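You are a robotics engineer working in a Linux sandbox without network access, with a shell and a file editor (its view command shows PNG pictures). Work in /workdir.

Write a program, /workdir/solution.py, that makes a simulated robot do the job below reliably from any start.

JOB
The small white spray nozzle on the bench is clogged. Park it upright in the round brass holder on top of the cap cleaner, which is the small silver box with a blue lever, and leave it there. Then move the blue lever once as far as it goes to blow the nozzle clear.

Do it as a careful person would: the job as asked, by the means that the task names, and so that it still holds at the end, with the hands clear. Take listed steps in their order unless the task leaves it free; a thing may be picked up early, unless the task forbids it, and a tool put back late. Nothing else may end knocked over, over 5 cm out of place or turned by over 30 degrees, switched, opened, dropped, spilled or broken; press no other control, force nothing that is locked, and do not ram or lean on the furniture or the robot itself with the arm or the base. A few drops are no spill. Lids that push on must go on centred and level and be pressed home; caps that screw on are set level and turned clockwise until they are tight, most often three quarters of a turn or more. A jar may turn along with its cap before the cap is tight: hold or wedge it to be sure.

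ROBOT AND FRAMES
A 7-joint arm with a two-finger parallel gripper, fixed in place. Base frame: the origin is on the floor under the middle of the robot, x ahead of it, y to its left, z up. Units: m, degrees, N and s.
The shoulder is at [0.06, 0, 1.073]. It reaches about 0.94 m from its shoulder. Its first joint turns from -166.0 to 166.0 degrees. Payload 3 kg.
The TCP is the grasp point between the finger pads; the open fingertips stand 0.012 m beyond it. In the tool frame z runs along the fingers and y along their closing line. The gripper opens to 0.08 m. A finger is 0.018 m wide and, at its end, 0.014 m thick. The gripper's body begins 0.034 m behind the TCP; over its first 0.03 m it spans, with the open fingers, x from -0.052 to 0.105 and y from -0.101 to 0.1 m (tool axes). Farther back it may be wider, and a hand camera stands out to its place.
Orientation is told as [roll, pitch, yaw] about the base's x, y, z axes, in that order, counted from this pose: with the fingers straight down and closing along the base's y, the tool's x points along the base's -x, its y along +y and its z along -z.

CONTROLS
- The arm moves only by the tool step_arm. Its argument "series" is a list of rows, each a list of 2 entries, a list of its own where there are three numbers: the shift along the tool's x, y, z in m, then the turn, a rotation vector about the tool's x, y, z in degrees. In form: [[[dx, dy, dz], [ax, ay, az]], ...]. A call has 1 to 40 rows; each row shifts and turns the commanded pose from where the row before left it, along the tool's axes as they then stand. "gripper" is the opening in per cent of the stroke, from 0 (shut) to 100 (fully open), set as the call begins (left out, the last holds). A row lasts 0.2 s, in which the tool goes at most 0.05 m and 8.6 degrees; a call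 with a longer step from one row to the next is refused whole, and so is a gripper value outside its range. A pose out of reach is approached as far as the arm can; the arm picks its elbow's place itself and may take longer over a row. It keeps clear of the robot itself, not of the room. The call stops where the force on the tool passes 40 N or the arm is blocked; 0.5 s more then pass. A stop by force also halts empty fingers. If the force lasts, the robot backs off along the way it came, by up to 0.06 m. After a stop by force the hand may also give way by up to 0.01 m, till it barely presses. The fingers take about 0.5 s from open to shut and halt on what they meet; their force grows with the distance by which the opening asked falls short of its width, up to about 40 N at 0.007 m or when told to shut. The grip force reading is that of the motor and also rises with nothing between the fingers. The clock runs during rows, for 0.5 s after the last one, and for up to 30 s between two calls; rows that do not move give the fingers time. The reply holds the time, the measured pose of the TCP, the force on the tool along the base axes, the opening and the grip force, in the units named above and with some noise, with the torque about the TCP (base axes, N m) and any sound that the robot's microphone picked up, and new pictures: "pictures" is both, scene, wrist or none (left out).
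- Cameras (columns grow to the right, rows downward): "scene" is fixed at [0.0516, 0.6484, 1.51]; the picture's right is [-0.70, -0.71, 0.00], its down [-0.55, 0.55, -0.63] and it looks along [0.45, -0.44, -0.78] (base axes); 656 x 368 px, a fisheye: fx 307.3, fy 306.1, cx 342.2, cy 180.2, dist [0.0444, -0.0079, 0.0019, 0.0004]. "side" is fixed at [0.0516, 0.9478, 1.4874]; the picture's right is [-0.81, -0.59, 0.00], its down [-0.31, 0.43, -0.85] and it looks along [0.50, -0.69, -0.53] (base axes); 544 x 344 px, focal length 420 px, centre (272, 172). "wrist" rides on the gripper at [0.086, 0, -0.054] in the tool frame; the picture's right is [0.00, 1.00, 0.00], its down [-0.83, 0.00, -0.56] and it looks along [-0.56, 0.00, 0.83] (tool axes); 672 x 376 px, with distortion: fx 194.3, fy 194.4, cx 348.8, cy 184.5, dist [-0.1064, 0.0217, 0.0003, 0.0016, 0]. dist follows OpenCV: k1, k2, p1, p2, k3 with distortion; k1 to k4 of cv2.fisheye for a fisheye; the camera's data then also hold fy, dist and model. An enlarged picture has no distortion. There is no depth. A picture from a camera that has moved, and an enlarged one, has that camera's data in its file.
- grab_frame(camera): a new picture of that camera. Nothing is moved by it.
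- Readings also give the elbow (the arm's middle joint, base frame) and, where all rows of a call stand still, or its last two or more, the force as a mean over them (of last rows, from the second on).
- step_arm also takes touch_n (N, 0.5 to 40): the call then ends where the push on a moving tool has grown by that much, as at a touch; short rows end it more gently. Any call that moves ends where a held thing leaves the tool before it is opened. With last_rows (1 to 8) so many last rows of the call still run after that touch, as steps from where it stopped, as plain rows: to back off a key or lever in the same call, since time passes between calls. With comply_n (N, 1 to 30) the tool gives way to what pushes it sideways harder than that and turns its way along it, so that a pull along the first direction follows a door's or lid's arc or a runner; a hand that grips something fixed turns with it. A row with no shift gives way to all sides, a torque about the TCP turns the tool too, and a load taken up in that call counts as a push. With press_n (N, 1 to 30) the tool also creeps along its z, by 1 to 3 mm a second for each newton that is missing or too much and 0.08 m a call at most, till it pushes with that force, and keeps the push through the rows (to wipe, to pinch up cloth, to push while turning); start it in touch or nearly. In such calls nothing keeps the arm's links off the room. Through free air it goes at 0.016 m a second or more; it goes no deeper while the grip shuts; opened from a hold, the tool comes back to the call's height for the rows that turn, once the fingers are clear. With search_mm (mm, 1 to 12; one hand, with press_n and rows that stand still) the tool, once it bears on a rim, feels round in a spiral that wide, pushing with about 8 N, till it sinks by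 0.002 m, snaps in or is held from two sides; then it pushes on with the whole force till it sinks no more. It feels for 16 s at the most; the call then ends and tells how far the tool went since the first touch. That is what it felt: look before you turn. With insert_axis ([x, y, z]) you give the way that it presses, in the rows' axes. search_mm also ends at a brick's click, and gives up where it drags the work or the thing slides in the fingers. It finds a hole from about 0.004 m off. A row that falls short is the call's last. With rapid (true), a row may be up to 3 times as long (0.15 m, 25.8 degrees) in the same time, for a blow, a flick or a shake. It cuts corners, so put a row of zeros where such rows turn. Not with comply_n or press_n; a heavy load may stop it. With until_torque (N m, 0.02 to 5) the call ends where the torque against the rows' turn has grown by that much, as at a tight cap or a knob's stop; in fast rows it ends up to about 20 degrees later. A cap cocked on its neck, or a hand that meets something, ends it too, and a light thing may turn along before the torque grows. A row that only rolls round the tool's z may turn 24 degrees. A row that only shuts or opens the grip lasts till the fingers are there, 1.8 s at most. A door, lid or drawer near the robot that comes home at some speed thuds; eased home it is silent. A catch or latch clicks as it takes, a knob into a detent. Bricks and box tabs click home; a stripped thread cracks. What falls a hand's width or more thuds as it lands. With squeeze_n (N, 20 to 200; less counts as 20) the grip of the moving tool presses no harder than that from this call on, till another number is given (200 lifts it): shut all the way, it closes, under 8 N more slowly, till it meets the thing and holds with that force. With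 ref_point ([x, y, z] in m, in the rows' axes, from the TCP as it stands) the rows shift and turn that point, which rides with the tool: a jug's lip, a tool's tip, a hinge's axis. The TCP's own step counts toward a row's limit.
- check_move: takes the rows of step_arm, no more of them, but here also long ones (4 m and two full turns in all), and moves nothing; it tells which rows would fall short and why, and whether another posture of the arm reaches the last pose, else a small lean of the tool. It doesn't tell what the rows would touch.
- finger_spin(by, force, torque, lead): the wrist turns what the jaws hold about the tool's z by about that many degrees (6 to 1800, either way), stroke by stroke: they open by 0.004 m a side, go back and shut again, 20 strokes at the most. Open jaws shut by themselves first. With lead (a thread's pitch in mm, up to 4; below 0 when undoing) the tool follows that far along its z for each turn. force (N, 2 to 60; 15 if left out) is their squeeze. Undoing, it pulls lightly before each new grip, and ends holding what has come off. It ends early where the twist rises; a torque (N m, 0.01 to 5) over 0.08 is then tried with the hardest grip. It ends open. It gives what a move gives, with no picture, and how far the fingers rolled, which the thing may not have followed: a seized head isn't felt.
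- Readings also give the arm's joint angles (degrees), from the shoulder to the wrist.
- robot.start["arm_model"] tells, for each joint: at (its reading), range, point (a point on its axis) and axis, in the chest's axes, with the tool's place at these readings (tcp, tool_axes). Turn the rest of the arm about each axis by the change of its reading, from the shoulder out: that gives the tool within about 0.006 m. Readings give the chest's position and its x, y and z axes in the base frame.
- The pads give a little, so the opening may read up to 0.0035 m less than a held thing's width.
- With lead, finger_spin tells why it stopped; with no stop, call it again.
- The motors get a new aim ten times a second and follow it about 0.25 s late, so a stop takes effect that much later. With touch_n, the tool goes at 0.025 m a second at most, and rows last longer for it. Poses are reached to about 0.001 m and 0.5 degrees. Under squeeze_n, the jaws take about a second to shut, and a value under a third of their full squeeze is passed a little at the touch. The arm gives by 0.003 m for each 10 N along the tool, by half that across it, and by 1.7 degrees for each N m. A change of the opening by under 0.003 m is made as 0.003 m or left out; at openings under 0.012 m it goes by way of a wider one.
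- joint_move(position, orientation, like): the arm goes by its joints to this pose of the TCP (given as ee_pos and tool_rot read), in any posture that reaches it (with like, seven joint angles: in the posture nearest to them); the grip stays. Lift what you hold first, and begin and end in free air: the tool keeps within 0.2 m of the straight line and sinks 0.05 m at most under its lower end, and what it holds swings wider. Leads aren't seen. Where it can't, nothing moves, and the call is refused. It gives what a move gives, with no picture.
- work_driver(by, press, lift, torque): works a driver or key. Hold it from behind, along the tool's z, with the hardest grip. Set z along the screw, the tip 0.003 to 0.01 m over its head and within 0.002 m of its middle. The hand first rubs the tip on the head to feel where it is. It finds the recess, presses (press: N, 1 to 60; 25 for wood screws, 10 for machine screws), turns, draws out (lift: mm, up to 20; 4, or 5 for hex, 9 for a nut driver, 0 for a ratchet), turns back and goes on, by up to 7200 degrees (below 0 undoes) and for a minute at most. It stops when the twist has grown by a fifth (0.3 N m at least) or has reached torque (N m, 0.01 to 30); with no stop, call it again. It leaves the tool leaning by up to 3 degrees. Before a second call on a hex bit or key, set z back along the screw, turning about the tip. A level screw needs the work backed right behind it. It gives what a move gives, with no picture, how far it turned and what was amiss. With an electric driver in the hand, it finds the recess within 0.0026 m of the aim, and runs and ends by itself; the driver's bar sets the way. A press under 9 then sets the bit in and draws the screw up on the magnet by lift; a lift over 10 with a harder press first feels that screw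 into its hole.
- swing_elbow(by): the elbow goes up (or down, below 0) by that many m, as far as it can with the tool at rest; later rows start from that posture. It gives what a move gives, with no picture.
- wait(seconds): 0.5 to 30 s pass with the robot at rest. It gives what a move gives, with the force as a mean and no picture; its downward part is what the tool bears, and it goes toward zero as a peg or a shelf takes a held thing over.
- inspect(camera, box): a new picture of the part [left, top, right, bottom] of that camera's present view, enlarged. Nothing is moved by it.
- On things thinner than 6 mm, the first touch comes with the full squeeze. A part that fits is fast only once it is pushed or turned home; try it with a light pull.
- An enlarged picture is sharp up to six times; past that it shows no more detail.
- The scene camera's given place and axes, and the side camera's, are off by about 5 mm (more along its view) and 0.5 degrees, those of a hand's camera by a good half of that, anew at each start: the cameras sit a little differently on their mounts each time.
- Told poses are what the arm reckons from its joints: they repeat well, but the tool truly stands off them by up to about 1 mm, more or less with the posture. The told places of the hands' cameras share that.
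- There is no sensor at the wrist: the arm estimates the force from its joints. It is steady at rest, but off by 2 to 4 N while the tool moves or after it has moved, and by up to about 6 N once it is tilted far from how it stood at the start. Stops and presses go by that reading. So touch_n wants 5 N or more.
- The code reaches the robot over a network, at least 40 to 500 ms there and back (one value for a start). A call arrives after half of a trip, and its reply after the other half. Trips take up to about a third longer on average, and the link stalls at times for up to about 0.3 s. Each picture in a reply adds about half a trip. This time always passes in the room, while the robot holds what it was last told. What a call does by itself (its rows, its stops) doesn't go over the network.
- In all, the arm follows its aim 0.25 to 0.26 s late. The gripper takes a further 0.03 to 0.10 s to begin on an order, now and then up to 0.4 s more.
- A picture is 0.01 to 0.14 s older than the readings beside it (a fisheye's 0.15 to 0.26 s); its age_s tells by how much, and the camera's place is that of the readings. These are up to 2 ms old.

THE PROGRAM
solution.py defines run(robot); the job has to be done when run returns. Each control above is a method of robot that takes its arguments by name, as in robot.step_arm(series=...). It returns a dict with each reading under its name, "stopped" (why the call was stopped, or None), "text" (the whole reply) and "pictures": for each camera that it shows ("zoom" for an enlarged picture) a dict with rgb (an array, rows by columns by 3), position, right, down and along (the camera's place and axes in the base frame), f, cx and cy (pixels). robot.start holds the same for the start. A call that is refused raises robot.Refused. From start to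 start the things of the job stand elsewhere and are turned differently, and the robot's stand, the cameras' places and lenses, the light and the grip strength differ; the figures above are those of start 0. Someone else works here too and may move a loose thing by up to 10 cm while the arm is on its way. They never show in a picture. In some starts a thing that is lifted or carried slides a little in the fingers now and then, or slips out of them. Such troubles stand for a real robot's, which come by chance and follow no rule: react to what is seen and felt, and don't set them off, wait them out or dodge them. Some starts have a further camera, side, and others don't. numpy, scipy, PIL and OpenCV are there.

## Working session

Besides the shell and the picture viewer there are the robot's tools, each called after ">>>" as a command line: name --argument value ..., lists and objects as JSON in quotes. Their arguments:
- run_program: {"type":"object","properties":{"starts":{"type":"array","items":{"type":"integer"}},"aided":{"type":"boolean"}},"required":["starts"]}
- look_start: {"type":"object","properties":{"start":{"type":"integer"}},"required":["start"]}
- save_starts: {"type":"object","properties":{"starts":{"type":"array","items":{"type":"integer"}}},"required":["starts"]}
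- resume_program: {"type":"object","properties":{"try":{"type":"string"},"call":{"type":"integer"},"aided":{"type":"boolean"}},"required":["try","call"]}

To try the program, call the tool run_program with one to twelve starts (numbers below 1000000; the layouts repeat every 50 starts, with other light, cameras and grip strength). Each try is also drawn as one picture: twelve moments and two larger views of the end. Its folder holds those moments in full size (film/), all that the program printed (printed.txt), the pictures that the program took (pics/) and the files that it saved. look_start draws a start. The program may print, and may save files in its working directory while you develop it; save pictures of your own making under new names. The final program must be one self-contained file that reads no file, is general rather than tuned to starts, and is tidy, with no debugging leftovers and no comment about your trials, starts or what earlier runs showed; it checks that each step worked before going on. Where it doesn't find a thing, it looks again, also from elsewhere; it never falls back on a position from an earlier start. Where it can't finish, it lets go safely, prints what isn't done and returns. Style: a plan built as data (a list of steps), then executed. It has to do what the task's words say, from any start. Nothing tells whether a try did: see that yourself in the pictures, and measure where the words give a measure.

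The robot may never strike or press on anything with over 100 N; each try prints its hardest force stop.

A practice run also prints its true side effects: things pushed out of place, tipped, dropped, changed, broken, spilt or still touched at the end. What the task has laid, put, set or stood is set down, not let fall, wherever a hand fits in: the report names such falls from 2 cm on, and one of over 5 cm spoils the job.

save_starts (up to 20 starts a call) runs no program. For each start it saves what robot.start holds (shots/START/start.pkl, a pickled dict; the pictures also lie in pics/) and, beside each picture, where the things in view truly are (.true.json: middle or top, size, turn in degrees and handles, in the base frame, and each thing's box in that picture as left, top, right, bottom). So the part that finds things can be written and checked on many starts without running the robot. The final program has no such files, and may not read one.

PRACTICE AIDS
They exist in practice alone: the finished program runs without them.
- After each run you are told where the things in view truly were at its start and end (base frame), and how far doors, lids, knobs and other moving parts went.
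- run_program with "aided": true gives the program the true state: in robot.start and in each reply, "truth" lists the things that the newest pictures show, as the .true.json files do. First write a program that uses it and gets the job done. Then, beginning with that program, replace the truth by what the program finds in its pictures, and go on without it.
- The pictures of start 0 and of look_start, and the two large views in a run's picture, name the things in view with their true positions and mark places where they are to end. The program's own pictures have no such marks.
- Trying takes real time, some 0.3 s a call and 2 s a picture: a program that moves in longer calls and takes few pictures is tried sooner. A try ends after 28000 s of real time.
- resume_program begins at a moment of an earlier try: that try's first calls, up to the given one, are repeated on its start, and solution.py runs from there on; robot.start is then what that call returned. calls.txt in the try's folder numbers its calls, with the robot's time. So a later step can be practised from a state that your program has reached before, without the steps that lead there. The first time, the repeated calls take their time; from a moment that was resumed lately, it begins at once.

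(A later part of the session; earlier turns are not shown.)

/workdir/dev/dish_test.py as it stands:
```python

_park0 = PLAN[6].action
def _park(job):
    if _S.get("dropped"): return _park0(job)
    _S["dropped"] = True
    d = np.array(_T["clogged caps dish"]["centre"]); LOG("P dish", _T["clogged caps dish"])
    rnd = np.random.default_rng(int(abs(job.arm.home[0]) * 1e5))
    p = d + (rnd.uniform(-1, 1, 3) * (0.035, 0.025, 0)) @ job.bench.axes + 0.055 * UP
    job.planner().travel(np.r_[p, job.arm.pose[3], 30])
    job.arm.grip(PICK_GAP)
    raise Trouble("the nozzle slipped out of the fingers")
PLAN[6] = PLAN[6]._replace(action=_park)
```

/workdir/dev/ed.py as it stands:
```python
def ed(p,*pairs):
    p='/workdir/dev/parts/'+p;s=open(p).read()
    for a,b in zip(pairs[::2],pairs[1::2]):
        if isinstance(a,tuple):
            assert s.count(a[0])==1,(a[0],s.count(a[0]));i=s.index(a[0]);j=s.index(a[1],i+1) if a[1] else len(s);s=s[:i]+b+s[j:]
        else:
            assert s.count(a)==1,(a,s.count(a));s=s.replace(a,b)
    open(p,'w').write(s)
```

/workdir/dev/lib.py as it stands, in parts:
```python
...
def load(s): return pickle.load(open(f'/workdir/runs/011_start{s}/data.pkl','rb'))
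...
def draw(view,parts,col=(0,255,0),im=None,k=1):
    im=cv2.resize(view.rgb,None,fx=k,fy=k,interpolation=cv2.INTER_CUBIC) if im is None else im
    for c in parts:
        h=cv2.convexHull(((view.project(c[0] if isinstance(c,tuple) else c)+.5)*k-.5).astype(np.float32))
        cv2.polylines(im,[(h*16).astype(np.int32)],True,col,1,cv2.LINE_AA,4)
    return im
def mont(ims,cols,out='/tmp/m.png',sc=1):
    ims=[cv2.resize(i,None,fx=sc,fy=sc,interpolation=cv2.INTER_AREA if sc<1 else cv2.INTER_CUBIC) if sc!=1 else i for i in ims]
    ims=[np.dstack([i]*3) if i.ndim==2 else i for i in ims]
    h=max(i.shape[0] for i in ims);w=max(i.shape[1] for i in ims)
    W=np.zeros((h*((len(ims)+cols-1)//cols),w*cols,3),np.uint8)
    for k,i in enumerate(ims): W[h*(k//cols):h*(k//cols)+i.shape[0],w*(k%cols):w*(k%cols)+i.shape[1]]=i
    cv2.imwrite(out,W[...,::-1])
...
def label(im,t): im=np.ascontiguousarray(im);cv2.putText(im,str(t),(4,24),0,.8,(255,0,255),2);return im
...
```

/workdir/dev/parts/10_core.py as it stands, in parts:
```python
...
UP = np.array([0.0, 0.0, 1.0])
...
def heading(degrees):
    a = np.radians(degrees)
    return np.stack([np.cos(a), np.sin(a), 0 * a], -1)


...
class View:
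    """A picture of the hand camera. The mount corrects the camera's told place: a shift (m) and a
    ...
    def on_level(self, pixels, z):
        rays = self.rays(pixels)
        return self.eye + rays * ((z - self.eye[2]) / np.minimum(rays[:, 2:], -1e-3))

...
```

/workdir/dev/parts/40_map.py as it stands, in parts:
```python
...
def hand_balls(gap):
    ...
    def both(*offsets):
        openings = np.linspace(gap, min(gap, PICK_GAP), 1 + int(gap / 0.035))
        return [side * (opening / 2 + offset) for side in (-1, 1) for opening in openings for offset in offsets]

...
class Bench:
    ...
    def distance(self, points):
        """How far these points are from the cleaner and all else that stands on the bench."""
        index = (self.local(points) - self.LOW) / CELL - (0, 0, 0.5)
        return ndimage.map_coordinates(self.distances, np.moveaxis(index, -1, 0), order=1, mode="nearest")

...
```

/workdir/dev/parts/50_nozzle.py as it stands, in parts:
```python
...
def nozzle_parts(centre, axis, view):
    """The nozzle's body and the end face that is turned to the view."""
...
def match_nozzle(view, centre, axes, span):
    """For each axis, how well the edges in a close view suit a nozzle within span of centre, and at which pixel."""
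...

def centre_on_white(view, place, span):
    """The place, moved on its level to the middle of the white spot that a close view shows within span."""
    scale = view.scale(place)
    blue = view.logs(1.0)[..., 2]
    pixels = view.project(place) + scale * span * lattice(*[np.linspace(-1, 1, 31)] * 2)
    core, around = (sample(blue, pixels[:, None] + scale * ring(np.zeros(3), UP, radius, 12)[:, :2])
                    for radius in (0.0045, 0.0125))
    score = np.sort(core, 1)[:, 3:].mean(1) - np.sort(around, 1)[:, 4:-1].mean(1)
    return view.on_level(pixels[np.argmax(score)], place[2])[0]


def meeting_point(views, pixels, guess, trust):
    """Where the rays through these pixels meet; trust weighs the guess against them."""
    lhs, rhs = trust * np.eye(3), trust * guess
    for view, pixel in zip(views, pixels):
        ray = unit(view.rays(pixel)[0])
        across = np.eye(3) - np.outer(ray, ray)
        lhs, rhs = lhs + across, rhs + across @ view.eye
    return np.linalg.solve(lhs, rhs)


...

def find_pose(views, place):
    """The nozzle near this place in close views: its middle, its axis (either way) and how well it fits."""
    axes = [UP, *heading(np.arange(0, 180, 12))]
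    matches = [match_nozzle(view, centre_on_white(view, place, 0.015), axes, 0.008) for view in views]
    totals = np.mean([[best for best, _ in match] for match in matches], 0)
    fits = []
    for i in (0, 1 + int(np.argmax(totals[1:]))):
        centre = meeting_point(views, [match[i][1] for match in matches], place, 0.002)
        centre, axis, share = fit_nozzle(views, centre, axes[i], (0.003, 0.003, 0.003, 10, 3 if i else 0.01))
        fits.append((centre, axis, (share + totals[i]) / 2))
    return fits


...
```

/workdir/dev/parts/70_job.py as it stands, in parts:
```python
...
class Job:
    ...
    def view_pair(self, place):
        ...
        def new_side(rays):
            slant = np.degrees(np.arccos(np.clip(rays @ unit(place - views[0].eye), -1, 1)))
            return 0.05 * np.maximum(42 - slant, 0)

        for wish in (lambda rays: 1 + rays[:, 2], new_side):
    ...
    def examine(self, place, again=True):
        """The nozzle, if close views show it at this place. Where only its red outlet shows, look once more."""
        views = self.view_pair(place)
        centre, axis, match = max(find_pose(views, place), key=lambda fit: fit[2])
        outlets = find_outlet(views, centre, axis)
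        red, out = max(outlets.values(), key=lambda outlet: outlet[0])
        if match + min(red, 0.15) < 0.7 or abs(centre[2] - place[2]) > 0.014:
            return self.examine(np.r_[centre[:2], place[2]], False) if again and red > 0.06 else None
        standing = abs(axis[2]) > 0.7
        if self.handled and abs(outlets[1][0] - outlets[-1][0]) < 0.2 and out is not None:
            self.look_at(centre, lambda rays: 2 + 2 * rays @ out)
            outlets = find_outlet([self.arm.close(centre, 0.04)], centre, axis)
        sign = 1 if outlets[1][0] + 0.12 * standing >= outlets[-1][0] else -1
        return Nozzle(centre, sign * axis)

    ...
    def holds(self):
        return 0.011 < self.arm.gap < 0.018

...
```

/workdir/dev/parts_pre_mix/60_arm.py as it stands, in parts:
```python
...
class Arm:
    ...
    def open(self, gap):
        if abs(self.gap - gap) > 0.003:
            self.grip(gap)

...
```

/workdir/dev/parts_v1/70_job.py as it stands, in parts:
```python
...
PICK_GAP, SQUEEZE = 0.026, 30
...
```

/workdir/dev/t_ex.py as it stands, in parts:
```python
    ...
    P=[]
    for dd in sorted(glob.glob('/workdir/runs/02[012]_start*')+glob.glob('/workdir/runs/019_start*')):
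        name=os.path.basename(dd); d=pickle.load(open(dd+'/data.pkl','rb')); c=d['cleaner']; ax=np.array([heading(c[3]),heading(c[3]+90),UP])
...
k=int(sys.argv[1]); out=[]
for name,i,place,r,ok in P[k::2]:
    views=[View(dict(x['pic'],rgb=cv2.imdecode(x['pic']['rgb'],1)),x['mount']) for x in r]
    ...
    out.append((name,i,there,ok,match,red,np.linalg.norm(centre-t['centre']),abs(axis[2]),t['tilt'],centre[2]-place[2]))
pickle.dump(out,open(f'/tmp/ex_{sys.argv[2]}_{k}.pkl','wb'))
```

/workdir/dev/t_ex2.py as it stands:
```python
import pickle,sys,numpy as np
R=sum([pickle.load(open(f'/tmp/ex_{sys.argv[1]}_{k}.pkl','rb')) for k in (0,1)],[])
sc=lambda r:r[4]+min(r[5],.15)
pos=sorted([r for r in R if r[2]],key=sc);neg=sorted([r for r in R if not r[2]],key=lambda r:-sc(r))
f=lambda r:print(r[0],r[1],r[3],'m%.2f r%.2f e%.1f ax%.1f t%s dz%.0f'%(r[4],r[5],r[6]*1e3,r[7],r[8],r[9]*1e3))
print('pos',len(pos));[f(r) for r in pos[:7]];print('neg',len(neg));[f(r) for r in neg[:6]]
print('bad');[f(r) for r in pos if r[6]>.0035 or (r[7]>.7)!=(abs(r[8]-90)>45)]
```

```bash
cd /workdir; dev/sum.sh 025_start153 'find_pose' 150 9 | tail -8; dev/sum.sh 024_start153 'find_pose' 150 5 | tail -4;  dev/sum.sh 024_start170 'find_pose' 150 8 | tail -7; cd dev; python3 - <<'E'
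from ed import ed
ed('40_map.py','np.linspace(gap, min(gap, PICK_GAP), 1 + int(gap / 0.035))','np.linspace(gap, 0, 1 + round(gap / 0.027))')
ed('70_job.py','0.011 < self.arm.gap < 0.018','0.011 < self.arm.gap < 0.016')
E
```

```text
[  99] =  find_pose [([249 -100 18] [0.0 0.0 1.0] 0.22 'err[47 43 8.2]t90') ([256 -91 30] [0.72 0.69 -0.01] 0.41 'err[58 44 19]t90')]
[ 121] =  find_pose [([470 59 27] [-0.0 -0.0 1.0] 0.33 'err[316 -0.6 17]t90') ([477 86 7.6] [0.8 0.6 0.02] 0.47 'err[340 13 -3.0]t90')]
[ 125] =  find_pose [([478 89 -14] [0.0 0.0 1.0] 0.4 'err[343 14 -24]t90') ([478 96 -18] [-0.67 0.74 -0.01] 0.46 'err[347 19 -28]t90')]
[ 133] =  find_pose [([248 -166 -4.1] [0.0 -0.0 1.0] 0.35 'err[-0.1 -2.8 -14]t90') ([249 -167 -6.7] [-0.99 0.15 -0.04] 0.46 'err[-0.5 -3.7 -17]t90')]
[ 139] =  find_pose [([478 104 -29] [0.0 0.0 1.0] 0.41 'err[354 26 -39]t90') ([478 83 -5.1] [-0.7 0.72 -0.01] 0.51 'err[338 11 -15]t90')]
[ 199] =  find_pose [([518 74 2.4] [-0.0 -0.0 1.0] 0.48 'err[360 -23 -8.2]t90') ([519 70 15] [0.63 0.77 -0.03] 0.48 'err[359 -27 4.4]t90')]
[ 211] =  find_pose [([-501 -104 40] [0.0 -0.0 1.0] 0.2 'err[-485 573 29]t90') ([-509 -103 34] [0.71 0.7 -0.0] 0.33 'err[-490 578 23]t90')]
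[ 221] =  find_pose [([246 -165 10] [-0.0 0.0 1.0] 0.45 'err[-0.8 -0.1 -0.3]t90') ([246 -164 10] [-0.99 0.12 -0.01] 0.8 'err[-0.3 0.1 0.2]t90')]
[  94] =  find_pose [([262 -109 26] [-0.0 0.0 1.0] 0.16 'err[2.0 23 15]t90') ([263 -110 28] [-0.53 0.85 -0.03] 0.24 'err[1.7 21 17]t90')]
[ 115] =  find_pose [([470 64 22] [0.0 0.0 1.0] 0.33 'err[272 -4.3 11]t90') ([474 86 3.9] [-0.49 0.87 -0.05] 0.42 'err[290 8.7 -7.0]t90')]
[ 120] =  find_pose [([467 89 -2.2] [0.0 0.0 1.0] 0.35 'err[287 15 -13]t90') ([467 99 -3.1] [0.68 0.73 0.06] 0.43 'err[295 22 -14]t90')]
[ 128] =  find_pose [([276 -129 10] [0.0 0.0 1.0] 0.31 'err[-2.4 -1.3 -0.2]t90') ([277 -127 11] [-0.44 0.9 -0.01] 0.73 'err[-0.2 -0.6 0.9]t90')]
[  98] =  find_pose [([156 -141 32] [0.0 -0.0 1.0] 0.1 'err[15 -59 21]t90') ([166 -138 38] [0.33 0.94 -0.07] 0.11 'err[17 -69 27]t90')]
[ 124] =  find_pose [([98 -163 -2.8] [-0.0 0.0 1.0] 0.31 'err[-8.1 -2.2 -13]t90') ([99 -163 -3.9] [-0.12 0.99 0.03] 0.41 'err[-7.7 -3.1 -14]t90')]
[ 131] =  find_pose [([99 -164 -1.7] [0.0 -0.0 1.0] 0.31 'err[-8.6 -2.5 -12]t90') ([99 -163 -3.6] [-0.09 0.99 0.05] 0.41 'err[-7.2 -2.7 -14]t90')]
[ 144] =  find_pose [([32 25 0.8] [0.0 -0.0 1.0] 0.15 'err[180 65 -10]t90') ([31 27 2.0] [-0.01 1.0 0.0] 0.18 'err[182 65 -8.9]t90')]
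[ 155] =  find_pose [([35 97 33] [-0.0 0.0 1.0] 0.34 'err[252 62 22]t90') ([42 88 34] [0.49 0.87 0.04] 0.41 'err[244 55 24]t90')]
[ 211] =  find_pose [([96 -157 10] [0.0 -0.0 1.0] 0.57 'err[-1.6 0.3 -0.2]t90') ([96 -157 11] [-0.08 1.0 0.03] 0.85 'err[-1.4 -0.1 0.3]t90')]
[ 254] =  find_pose [([-2.8 -144 3.4] [-0.0 -0.0 1.0] 0.32 'err[-2.6 0.5 -7.5]t90') ([-3.0 -140 2.6] [-0.91 0.4 0.06] 0.42 'err[1.0 0.7 -8.3]t90')]
```

```bash
cd /workdir/dev; rm /tmp/pairs.pkl; sed -i "s/02\[012\]_start\*')+/02[01245]_start*')+/" t_ex.py; sed -i "s/^pickle.dump(out/pickle.dump(out/; s/^for name,i,place,r,ok in P\[k::2\]:/P=[p for n,p in enumerate(P) if n%3==0 or np.linalg.norm(np.array(p[3][1]['truth']['centre'])-p[2])<0.025]\nfor name,i,place,r,ok in P[k::2]:/" t_ex.py; python3 - <<'E'
import sys;sys.argv=['',0,'x']
exec(open('t_ex.py').read().split("P=pickle.load")[0])
E
export OMP_NUM_THREADS=1 OPENBLAS_NUM_THREADS=1; (python3 t_ex.py 0 c & python3 t_ex.py 1 c; wait); sed -i 's/pos\[:7\]/pos[:0]/; s/^print(.bad.).*/print("miss",sum(sc(r)<.7 for r in pos),[(r[0][:3]+r[0][-3:],r[1],round(sc(r),2)) for r in pos if sc(r)<.7]); print("bad");[f(r) for r in pos if sc(r)>=.7 and (r[6]>.0035 or (r[7]>.7)!=(abs(r[8]-90)>45))]/; s/neg\[:6\]/neg[:4]/' t_ex2.py; python3 t_ex2.py c
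python3 - <<'E'
from ed import ed
ed('50_nozzle.py',('def find_pose','    totals ='),'''def find_pose(views, place):
    """The nozzle near this place in a view from above and one from a side: its middle, its axis (either way) and
    how well it fits, standing and lying."""
    axes = [UP, *heading(np.arange(0, 180, 12))]
    from_above = match_nozzle(views[0], centre_on_white(views[0], place, 0.02), axes, 0.006)
    place = views[0].on_level(max(from_above, key=lambda match: match[0])[1], place[2])[0]
    matches = [from_above, match_nozzle(views[1], place, axes, 0.007)]
''')
E
(python3 t_ex.py 0 d & python3 t_ex.py 1 d; wait); python3 t_ex2.py d
```

```text
530
530
pos 143
neg 130
024_start180 57 True m0.76 r0.43 e1.0 ax1.0 t0 dz-0
020_start105 58 True m0.73 r0.59 e1.4 ax1.0 t0 dz0
025_start153 55 True m0.80 r0.00 e0.3 ax0.0 t90 dz-0
022_start136 131 False m0.65 r0.00 e1088.1 ax0.0 t90 dz-3
miss 21 [('024153', 206, np.float64(0.27)), ('024153', 36, np.float64(0.3)), ('024153', 186, np.float64(0.31)), ('024153', 52, np.float64(0.31)), ('024153', 135, np.float64(0.32)), ('024153', 90, np.float64(0.32)), ('024153', 179, np.float64(0.32)), ('024153', 82, np.float64(0.33)), ('024180', 47, np.float64(0.34)), ('025153', 33, np.float64(0.4)), ('024170', 31, np.float64(0.55)), ('024153', 176, np.float64(0.56)), ('024153', 225, np.float64(0.56)), ('024170', 78, np.float64(0.6)), ('025153', 67, np.float64(0.61)), ('025153', 160, np.float64(0.61)), ('024153', 45, np.float64(0.62)), ('025153', 169, np.float64(0.62)), ('025153', 115, np.float64(0.63)), ('025153', 72, np.float64(0.64)), ('025153', 111, np.float64(0.65))]
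bad
025_start153 64 True m0.71 r0.00 e3.7 ax0.0 t90 dz3
530
530
pos 143
neg 130
024_start180 57 True m0.80 r0.43 e1.0 ax1.0 t0 dz-0
020_start105 58 True m0.78 r0.58 e1.4 ax1.0 t0 dz0
019_start11 54 False m0.73 r0.71 e1.0 ax1.0 t0 dz0
025_start153 55 True m0.81 r0.00 e0.3 ax0.0 t90 dz-0
miss 16 [('024153', 206, np.float64(0.32)), ('024153', 176, np.float64(0.33)), ('024153', 36, np.float64(0.34)), ('024153', 52, np.float64(0.34)), ('024153', 179, np.float64(0.35)), ('024153', 186, np.float64(0.35)), ('024153', 225, np.float64(0.36)), ('024153', 45, np.float64(0.49)), ('025153', 115, np.float64(0.54)), ('025153', 67, np.float64(0.56)), ('025153', 72, np.float64(0.58)), ('025153', 169, np.float64(0.59)), ('025153', 160, np.float64(0.61)), ('024170', 75, np.float64(0.64)), ('025153', 111, np.float64(0.65)), ('024170', 60, np.float64(0.66))]
bad
```

```bash
cd /workdir/dev; cat > /tmp/a.py <<'E'
import sys; sys.path.insert(0,'/workdir/dev')
from lib import *
P=pickle.load(open('/tmp/pairs.pkl','rb'))
want=[('024153',36),('024153',176),('024153',45),('025153',67),('025153',115),('024170',75)]
ims=[]
for name,i,place,r,ok in P:
    if (name[:3]+name[-3:],i) in want:
        views=[View(dict(x['pic'],rgb=cv2.imdecode(x['pic']['rgb'],1)),x['mount']) for x in r]
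        c,a,m=max(find_pose(views,place),key=lambda f:f[2])
        ims+=[label(draw(v,nozzle_parts(c,a,v)),f'{name[:3]} {i} {m:.2f}') for v in views]
mont(ims,4,sc=.5)
E
python3 /tmp/a.py
```

```text
(no output)
```

View /tmp/m.png

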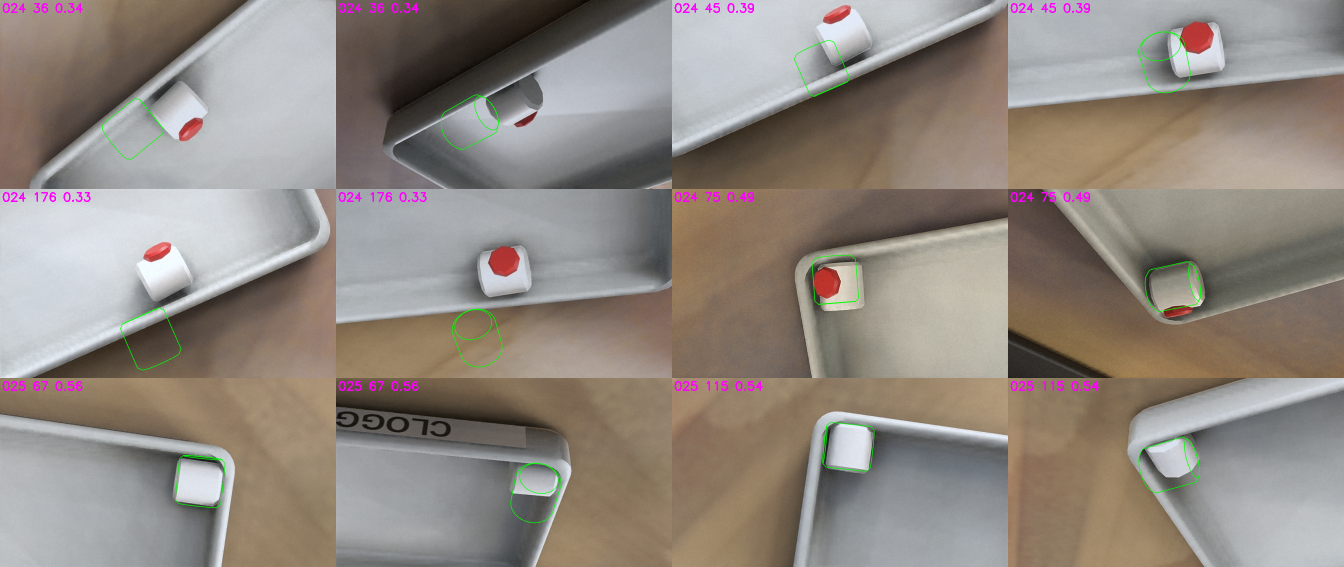

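```bash
cd /workdir/dev; python3 - <<'E'
from ed import ed
ed('50_nozzle.py',('def centre_on_white','def meeting_point'),'','match_nozzle(views[0], centre_on_white(views[0], place, 0.02), axes, 0.006)','match_nozzle(views[0], place, axes, 0.019)')
ed('70_job.py','''            return 0.05 * np.maximum(42 - slant, 0)
''','''            return 0.05 * np.maximum(42 - slant, 0) - 60 * np.minimum(self.bench.distance(place - 0.015 * rays), 0.012)
''')
E
export OMP_NUM_THREADS=1 OPENBLAS_NUM_THREADS=1; time (python3 t_ex.py 0 e & python3 t_ex.py 1 e; wait); sed -i 's/neg\[:4\]/[r for r in neg if r[6]>.004][:5]/' t_ex2.py; python3 t_ex2.py e | sed 's/np.float64//g'
```

```text
530
530
pos 143
neg 130
022_start136 385 False m0.53 r0.22 e994.5 ax0.1 t90 dz12
022_start136 131 False m0.66 r0.00 e1088.4 ax0.0 t90 dz-3
022_start136 462 False m0.63 r0.00 e1043.8 ax0.0 t90 dz-4
025_start167 154 False m0.54 r0.10 e1412.8 ax0.0 t0 dz-0
022_start136 407 False m0.63 r0.00 e1044.0 ax0.0 t90 dz-3
miss 8 [('025153', 169, (0.52)), ('025153', 115, (0.54)), ('025153', 72, (0.6)), ('025153', 160, (0.61)), ('024153', 225, (0.62)), ('024153', 45, (0.63)), ('025153', 67, (0.64)), ('025153', 111, (0.66))]
bad
real	4m40.071s
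user	8m18.791s
sys	0m54.366s
```

```bash
cd /workdir/dev; python3 - <<'E'
from ed import ed
ed('70_job.py','match + min(red, 0.15) < 0.7','match + min(red / 2, 0.15) < 0.7')
E
sed -i 's/(0.035, 0.025, 0)/(0.05, 0.032, 0)/' dish_test.py; cd ..; dev/build.sh;  cat dev/dish_test.py >> solution.py
```

```text
1669 /workdir/solution.py
```

>>> run_program --starts '[153,167,203,217,171,188]' --aided true

```text
start 153: the program ran to its end; ended at 277 s after 167 calls; force stops 0; side effects: none; picture: runs/026_start153/film.png
truly, at the start (base frame, m): clogged nozzle middle [0.329, 0.329, 0.887], turned -107.0 degrees; cap cleaner spigot top [0.332, 0.502, 0.944], turned -135.0 degrees; cap cleaner air lever middle [0.377, 0.467, 0.977], turned to -0.0 degrees (shut 0.0, open 35.0); ink bottle cap middle [0.064, 0.544, 1.021], turned -45.0 degrees; ink bottle cap middle [0.007, 0.601, 1.021], turned -45.0 degrees; ink bottle middle [0.064, 0.544, 0.947], turned -45.0 degrees; ink bottle middle [0.007, 0.601, 0.947], turned -45.0 degrees; stirring stick middle [-0.138, 0.739, 0.988], turned -45.0 degrees; stirring stick middle [-0.103, 0.774, 0.988], turned -45.0 degrees; ink mixer cup middle [0.191, 0.7, 0.975], slid to -0.0 (shut 0.0, open 0.005); black tint pump middle [0.092, 0.905, 1.224], slid to -0.0 (shut 0.0, open 0.013); ink mixer switch middle [0.107, 0.659, 0.906], turned to -0.0 degrees (shut 0.0, open 50.0)
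truly, at the end (base frame, m): clogged nozzle middle [0.332, 0.502, 0.951], turned 105.0 degrees; cap cleaner spigot top [0.332, 0.502, 0.944], turned -135.0 degrees; cap cleaner air lever middle [0.377, 0.467, 0.977], turned to -0.0 degrees (shut 0.0, open 35.0); ink bottle cap middle [0.064, 0.544, 1.021], turned -45.0 degrees; ink bottle middle [0.064, 0.544, 0.947], turned -45.0 degrees; ink bottle cap middle [0.007, 0.601, 1.021], turned -45.0 degrees; ink mixer cup middle [0.191, 0.7, 0.975], slid to -0.0 (shut 0.0, open 0.005); ink bottle middle [0.007, 0.601, 0.947], turned -45.0 degrees; ink mixer switch middle [0.107, 0.659, 0.906], turned to -0.0 degrees (shut 0.0, open 50.0); clogged caps dish middle [0.439, 0.197, 0.888], turned -45.0 degrees
truly, parts that move: cap cleaner air lever turns from 0 (shut) to 35 (open) degrees: -0 at the start, -0 to 35 on the way, -0 at the end; ink mixer cup slides from 0 (shut) to 5 (open) mm: -0 at the start, -0 to -0 on the way, -0 at the end; black tint pump slides from 0 (shut) to 13 (open) mm: -0 at the start, -0 to -0 on the way, -0 at the end; ink mixer switch turns from 0 (shut) to 50 (open) degrees: -0 at the start, -0 to -0 on the way, -0 at the end; compressor switch turns from 0 (shut) to 50 (open) degrees: -0 at the start, -0 to -0 on the way, -0 at the end; compressor drain valve turns from 0 (shut) to 90 (open) degrees: 0 at the start, 0 to 0 on the way, 0 at the end; blue tint pump slides from 0 (shut) to 13 (open) mm: -0 at the start, -0 to -0 on the way, -0 at the end; yellow tint pump slides from 0 (shut) to 13 (open) mm: -0 at the start, -0 to -0 on the way, -0 at the end
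276.9 3 s been moved once to its stop.

start 167: the program ran to its end; ended at 396 s after 199 calls; force stops 0; side effects: none; picture: runs/026_start167/film.png
truly, at the start (base frame, m): clogged nozzle middle [0.325, -0.31, 0.887], turned -11.0 degrees; cap cleaner spigot top [0.537, -0.368, 0.944], turned 135.0 degrees; cap cleaner air lever middle [0.503, -0.412, 0.977], turned to -0.0 degrees (shut 0.0, open 35.0); clogged caps dish middle [0.202, -0.506, 0.888], turned -135.0 degrees
truly, at the end (base frame, m): clogged nozzle middle [0.538, -0.368, 0.951], turned -101.0 degrees; cap cleaner spigot top [0.537, -0.368, 0.944], turned 135.0 degrees; cap cleaner air lever middle [0.503, -0.412, 0.977], turned to -0.0 degrees (shut 0.0, open 35.0); ink bottle cap middle [0.58, -0.099, 1.021], turned -135.0 degrees; ink bottle middle [0.58, -0.099, 0.947], turned -135.0 degrees; ink bottle cap middle [0.636, -0.042, 1.021], turned -135.0 degrees; ink mixer cup middle [0.735, -0.226, 0.975], slid to -0.0 (shut 0.0, open 0.005); ink bottle middle [0.636, -0.042, 0.947], turned -135.0 degrees; ink mixer switch middle [0.694, -0.142, 0.906], turned to -0.0 degrees (shut 0.0, open 50.0)
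truly, parts that move: cap cleaner air lever turns from 0 (shut) to 35 (open) degrees: -0 at the start, -0 to 35 on the way, -0 at the end; ink mixer cup slides from 0 (shut) to 5 (open) mm: -0 at the start, -0 to -0 on the way, -0 at the end; ink mixer switch turns from 0 (shut) to 50 (open) degrees: -0 at the start, -0 to -0 on the way, -0 at the end; compressor switch turns from 0 (shut) to 50 (open) degrees: -0 at the start, -0 to -0 on the way, -0 at the end; compressor drain valve turns from 0 (shut) to 90 (open) degrees: 0 at the start, 0 to 0 on the way, 0 at the end; black tint pump slides from 0 (shut) to 13 (open) mm: -0 at the start, -0 to -0 on the way, -0 at the end; blue tint pump slides from 0 (shut) to 13 (open) mm: -0 at the start, -0 to -0 on the way, -0 at the end; yellow tint pump slides from 0 (shut) to 13 (open) mm: -0 at the start, -0 to -0 on the way, -0 at the end
395.9 1 s been moved once to its stop.

start 203: the program ran to its end; ended at 333 s after 171 calls; force stops 0; side effects: none; picture: runs/026_start203/film.png
truly, at the start (base frame, m): clogged nozzle middle [0.329, 0.329, 0.887], turned -107.0 degrees; cap cleaner spigot top [0.332, 0.502, 0.944], turned -135.0 degrees; cap cleaner air lever middle [0.377, 0.467, 0.977], turned to -0.0 degrees (shut 0.0, open 35.0); ink bottle cap middle [0.064, 0.544, 1.021], turned -45.0 degrees; clogged caps dish middle [0.439, 0.197, 0.888], turned -45.0 degrees
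truly, at the end (base frame, m): clogged nozzle middle [0.332, 0.502, 0.951], turned 141.0 degrees; cap cleaner spigot top [0.332, 0.502, 0.944], turned -135.0 degrees; cap cleaner air lever middle [0.377, 0.467, 0.977], turned to -0.0 degrees (shut 0.0, open 35.0); ink bottle cap middle [0.064, 0.544, 1.021], turned -45.0 degrees; ink bottle middle [0.064, 0.544, 0.947], turned -45.0 degrees; ink bottle cap middle [0.007, 0.601, 1.021], turned -45.0 degrees; ink mixer cup middle [0.191, 0.7, 0.975], slid to -0.0 (shut 0.0, open 0.005); ink bottle middle [0.007, 0.601, 0.947], turned -45.0 degrees; ink mixer switch middle [0.107, 0.659, 0.906], turned to -0.0 degrees (shut 0.0, open 50.0); clogged caps dish middle [0.439, 0.197, 0.888], turned -45.0 degrees
truly, parts that move: cap cleaner air lever turns from 0 (shut) to 35 (open) degrees: -0 at the start, -0 to 35 on the way, -0 at the end; ink mixer cup slides from 0 (shut) to 5 (open) mm: -0 at the start, -0 to -0 on the way, -0 at the end; ink mixer switch turns from 0 (shut) to 50 (open) degrees: -0 at the start, -0 to -0 on the way, -0 at the end; compressor switch turns from 0 (shut) to 50 (open) degrees: -0 at the start, -0 to -0 on the way, -0 at the end; compressor drain valve turns from 0 (shut) to 90 (open) degrees: 0 at the start, 0 to 0 on the way, 0 at the end; black tint pump slides from 0 (shut) to 13 (open) mm: -0 at the start, -0 to -0 on the way, -0 at the end; blue tint pump slides from 0 (shut) to 13 (open) mm: -0 at the start, -0 to -0 on the way, -0 at the end; yellow tint pump slides from 0 (shut) to 13 (open) mm: -0 at the start, -0 to -0 on the way, -0 at the end
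332.6 1 s been moved once to its stop.

start 217: the program ran to its end; ended at 131 s after 88 calls; force stops 0; side effects: none; picture: runs/026_start217/film.png
truly, at the start (base frame, m): clogged nozzle middle [0.325, -0.31, 0.887], turned -11.0 degrees; cap cleaner spigot top [0.537, -0.368, 0.944], turned 135.0 degrees; cap cleaner air lever middle [0.503, -0.412, 0.977], turned to -0.0 degrees (shut 0.0, open 35.0); compressor switch middle [0.28, -0.747, 1.059], turned to -0.0 degrees (shut 0.0, open 50.0); clogged caps dish middle [0.202, -0.506, 0.888], turned -135.0 degrees; compressor drain valve middle [0.236, -0.731, 0.949], turned to 0.0 degrees (shut 0.0, open 90.0)
truly, at the end (base frame, m): clogged nozzle middle [0.252, -0.49, 0.891], turned -11.0 degrees; cap cleaner spigot top [0.537, -0.368, 0.944], turned 135.0 degrees; cap cleaner air lever middle [0.503, -0.412, 0.977], turned to -0.0 degrees (shut 0.0, open 35.0); clogged caps dish middle [0.202, -0.506, 0.888], turned -135.0 degrees; compressor switch middle [0.28, -0.747, 1.059], turned to -0.0 degrees (shut 0.0, open 50.0); compressor drain valve middle [0.236, -0.731, 0.949], turned to 0.0 degrees (shut 0.0, open 90.0); right aerosol bench drawer middle [0.403, -0.473, 0.747], slid to 0.0 (shut 0.0, open 0.36); ink bottle cap middle [0.58, -0.099, 1.021], turned -135.0 degrees
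truly, parts that move: cap cleaner air lever turns from 0 (shut) to 35 (open) degrees: -0 at the start, -0 to -0 on the way, -0 at the end; compressor switch turns from 0 (shut) to 50 (open) degrees: -0 at the start, -0 to -0 on the way, -0 at the end; compressor drain valve turns from 0 (shut) to 90 (open) degrees: 0 at the start, 0 to 0 on the way, 0 at the end; ink mixer cup slides from 0 (shut) to 5 (open) mm: -0 at the start, -0 to -0 on the way, -0 at the end; ink mixer switch turns from 0 (shut) to 50 (open) degrees: -0 at the start, -0 to -0 on the way, -0 at the end; black tint pump slides from 0 (shut) to 13 (open) mm: -0 at the start, -0 to -0 on the way, -0 at the end; blue tint pump slides from 0 (shut) to 13 (open) mm: -0 at the start, -0 to -0 on the way, -0 at the end; yellow tint pump slides from 0 (shut) to 13 (open) mm: -0 at the start, -0 to -0 on the way, -0 at the end
Traceback (most recent call last):
  File "solution.py", line 1664, in run
    _run(_Robot(robot))
    ~~~~^^^^^^^^^^^^^^^
  File "solution.py", line 1551, in run
    if (step.needless and step.needless(job)) or attempt(robot, job, step.aim, step.action):
                                                 ~~~~~~~^^^^^^^^^^^^^^^^^^^^^^^^^^^^^^^^^^^
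  File "solution.py", line 1540, in attempt
    action(job)
    ~~~~~~^^^^^
  File "solution.py", line 1609, in g
    r = f(*a, **k)
  File "solution.py", line 1435, in present_nozzle
    drag = self.plan_drag() if self.grasp.room < 0 else None
           ~~~~~~~~~~~~~~^^
  File "solution.py", line 1323, in plan_drag
    gains = np.minimum(bench.distance(centre + shifts), 0.05) - bench.distance(centre)
                                                                ~~~~~~~~~~~~~~^^^^^^^^
  File "solution.py", line 576, in distance
    return ndimage.map_coordinates(self.distances, np.moveaxis(index, -1, 0), order=1, mode="nearest")
           ~~~~~~~~~~~~~~~~~~~~~~~^^^^^^^^^^^^^^^^^^^^^^^^^^^^^^^^^^^^^^^^^^^^^^^^^^^^^^^^^^^^^^^^^^^^
RuntimeError: input and output rank must be > 0
130.6 0 le slipped out of the fingers.

start 171: the program ran to its end; ended at 153 s after 157 calls; force stops 0; side effects: none; picture: runs/026_start171/film.png
truly, at the start (base frame, m): clogged nozzle middle [0.508, 0.083, 0.887], turned 105.0 degrees; cap cleaner spigot top [0.59, 0.07, 0.944], turned -180.0 degrees; cap cleaner air lever middle [0.597, 0.014, 0.977], turned to -0.0 degrees (shut 0.0, open 35.0); ink bottle cap middle [0.43, 0.29, 1.021], turned -90.0 degrees; ink bottle cap middle [0.43, 0.37, 1.021], turned -90.0 degrees; black tint pump middle [0.705, 0.525, 1.224], slid to -0.0 (shut 0.0, open 0.013); ink bottle middle [0.43, 0.29, 0.947], turned -90.0 degrees; ink bottle middle [0.43, 0.37, 0.947], turned -90.0 degrees; ink mixer cup middle [0.63, 0.31, 0.975], slid to -0.0 (shut 0.0, open 0.005); stirring stick middle [0.425, 0.57, 0.988], turned -90.0 degrees; stirring stick middle [0.475, 0.57, 0.988], turned -90.0 degrees; ink mixer switch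 middle [0.541, 0.34, 0.906], turned to -0.0 degrees (shut 0.0, open 50.0); blue tint pump middle [0.705, 0.635, 1.224], slid to -0.0 (shut 0.0, open 0.013)
truly, at the end (base frame, m): clogged nozzle middle [0.422, -0.147, 0.891], turned 105.0 degrees; cap cleaner spigot top [0.59, 0.07, 0.944], turned -180.0 degrees; cap cleaner air lever middle [0.597, 0.014, 0.977], turned to -0.0 degrees (shut 0.0, open 35.0); clogged caps dish middle [0.45, -0.188, 0.888], turned -90.0 degrees; right aerosol bench drawer middle [0.569, -0.1, 0.747], slid to 0.0 (shut 0.0, open 0.36); compressor drain valve middle [0.633, -0.4, 0.949], turned to 0.0 degrees (shut 0.0, open 90.0); compressor switch middle [0.676, -0.38, 1.059], turned to -0.0 degrees (shut 0.0, open 50.0); ink bottle middle [0.43, 0.29, 0.947], turned -90.0 degrees; ink bottle cap middle [0.43, 0.29, 1.021], turned -90.0 degrees
truly, parts that move: cap cleaner air lever turns from 0 (shut) to 35 (open) degrees: -0 at the start, -0 to -0 on the way, -0 at the end; black tint pump slides from 0 (shut) to 13 (open) mm: -0 at the start, -0 to -0 on the way, -0 at the end; ink mixer cup slides from 0 (shut) to 5 (open) mm: -0 at the start, -0 to -0 on the way, -0 at the end; ink mixer switch turns from 0 (shut) to 50 (open) degrees: -0 at the start, -0 to -0 on the way, -0 at the end; blue tint pump slides from 0 (shut) to 13 (open) mm: -0 at the start, -0 to -0 on the way, -0 at the end; compressor switch turns from 0 (shut) to 50 (open) degrees: -0 at the start, -0 to -0 on the way, -0 at the end; compressor drain valve turns from 0 (shut) to 90 (open) degrees: 0 at the start, 0 to 0 on the way, 0 at the end; yellow tint pump slides from 0 (shut) to 13 (open) mm: -0 at the start, -0 to -0 on the way, -0 at the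 end
132.2 7 e holder; take the hand clear.

start 188: the program ran to its end; ended at 3760 s after 2031 calls; force stops 0; side effects: clogged cap tipped; picture: runs/026_start188/film.png
truly, at the start (base frame, m): clogged nozzle middle [0.445, 0.383, 0.887], turned 71.0 degrees; cap cleaner spigot top [0.368, 0.537, 0.944], turned -135.0 degrees; cap cleaner air lever middle [0.412, 0.503, 0.977], turned to -0.0 degrees (shut 0.0, open 35.0); compressor switch middle [0.747, 0.28, 1.059], turned to -0.0 degrees (shut 0.0, open 50.0); compressor drain valve middle [0.731, 0.236, 0.949], turned to 0.0 degrees (shut 0.0, open 90.0); red spray paint nozzle middle [0.792, -0.226, 1.068], slid to -0.0 (shut 0.0, open 0.003); clogged caps dish middle [0.444, 0.263, 0.888], turned -45.0 degrees; red spray paint middle [0.792, -0.226, 0.968], turned 135.0 degrees
truly, at the end (base frame, m): clogged nozzle middle [0.349, 0.365, 0.887], turned 130.0 degrees; cap cleaner spigot top [0.368, 0.537, 0.944], turned -135.0 degrees; cap cleaner air lever middle [0.412, 0.503, 0.977], turned to -0.0 degrees (shut 0.0, open 35.0); ink bottle cap middle [0.099, 0.58, 1.021], turned -45.0 degrees; ink bottle middle [0.099, 0.58, 0.947], turned -45.0 degrees; ink bottle cap middle [0.042, 0.636, 1.021], turned -45.0 degrees; ink mixer cup middle [0.226, 0.735, 0.975], slid to -0.0 (shut 0.0, open 0.005); ink bottle middle [0.042, 0.636, 0.947], turned -45.0 degrees; clogged caps dish middle [0.444, 0.263, 0.888], turned -45.0 degrees; ink mixer switch middle [0.142, 0.694, 0.906], turned to -0.0 degrees (shut 0.0, open 50.0)
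truly, parts that move: cap cleaner air lever turns from 0 (shut) to 35 (open) degrees: -0 at the start, -0 to -0 on the way, -0 at the end; compressor switch turns from 0 (shut) to 50 (open) degrees: -0 at the start, -0 to -0 on the way, -0 at the end; compressor drain valve turns from 0 (shut) to 90 (open) degrees: 0 at the start, 0 to 0 on the way, 0 at the end; red spray paint nozzle slides from 0 (shut) to 3 (open) mm: -0 at the start, -0 to -0 on the way, -0 at the end; ink mixer cup slides from 0 (shut) to 5 (open) mm: -0 at the start, -0 to -0 on the way, -0 at the end; ink mixer switch turns from 0 (shut) to 50 (open) degrees: -0 at the start, -0 to -0 on the way, -0 at the end; black tint pump slides from 0 (shut) to 13 (open) mm: -0 at the start, -0 to -0 on the way, -0 at the end; blue tint pump slides from 0 (shut) to 13 (open) mm: -0 at the start, -0 to -0 on the way, -0 at the end
3759.6 13 e holder; take the hand clear.
```

```bash
cd /workdir; ls dev dev/parts; wc -l dev/parts/*; cat dev/sum.sh; cat dev/f.sh; cat dev/build.sh
```

```text
dev:
base.py
build.sh
cal.pkl
dish_test.py
ed.py
f.sh
kin.py
lib.py
m1.py
meas.py
mont.py
old_collect.py
parts
parts_022
parts_pre_mix
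parts_v1
ref.py
runs
sum.sh
t_c.py
t_cal.py
t_cal2.py
t_cl.py
t_d.py
t_dim.py
t_dish.py
t_dof.py
t_ex.py
t_ex2.py
t_f.py
t_f2.py
t_g.py
t_g2.py
t_h.py
t_h2.py
t_k.py
t_low.py
t_m.py
t_n.py
t_o.py
t_p.py
t_ref.py
t_s.py
t_s2.py
t_t.py
t_touch.py
t_w.py
t_ws.py
tab2.py

dev/parts:
00_head.py
10_core.py
20_calib.py
30_cleaner.py
40_map.py
50_nozzle.py
60_arm.py
70_job.py
80_plan.py
90_dev.py
   11 dev/parts/00_head.py
  203 dev/parts/10_core.py
   31 dev/parts/20_calib.py
  109 dev/parts/30_cleaner.py
  239 dev/parts/40_map.py
  145 dev/parts/50_nozzle.py
  275 dev/parts/60_arm.py
  503 dev/parts/70_job.py
   48 dev/parts/80_plan.py
  105 dev/parts/90_dev.py
 1669 total
#!/bin/bash
# usage: sum.sh RUN[_startN] [pattern] [width] [lines]
case $1 in *_start*) G=/workdir/runs/$1;; *) G=/workdir/runs/$1_start*;; esac
P='\] (P |=  (choose_grasp|examine|in_holder))|Error'
for d in $G; do echo "== ${d##*/}"; grep -E "${2:-$P}" $d/log.txt | sed 's/ cpu.*//; s/np.float64//g; s/\([0-9][0-9]\)\.[0-9]\b/\1/g; s/the force on the tool changed by as much as was asked/touch/; s/, / /g' | cut -c1-${3:-150} | head -${4:-40}; done
f () 
{ 
    awk -v a=$2 -v b=$3 '{t=substr($0,2,6)+0} t>=a&&t<=b' runs/$1/log.txt | grep -vE "pic |match1|fit1|\] > " | sed 's/ cpu.*//; s/np.float64//g; s/\([0-9][0-9]\)\.[0-9]\b/\1/g; s/the force on the tool changed by as much as was asked.*/touch/; s/, / /g' | cut -c1-200;
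    echo
}
#!/bin/bash
cd /workdir/dev/parts
if [ "$1" = final ]; then cat [0-8]*.py > /workdir/solution.py; else cat [0-9]*.py > /workdir/solution.py; fi
python3 -c "import ast;ast.parse(open('/workdir/solution.py').read())" && wc -l /workdir/solution.py
```

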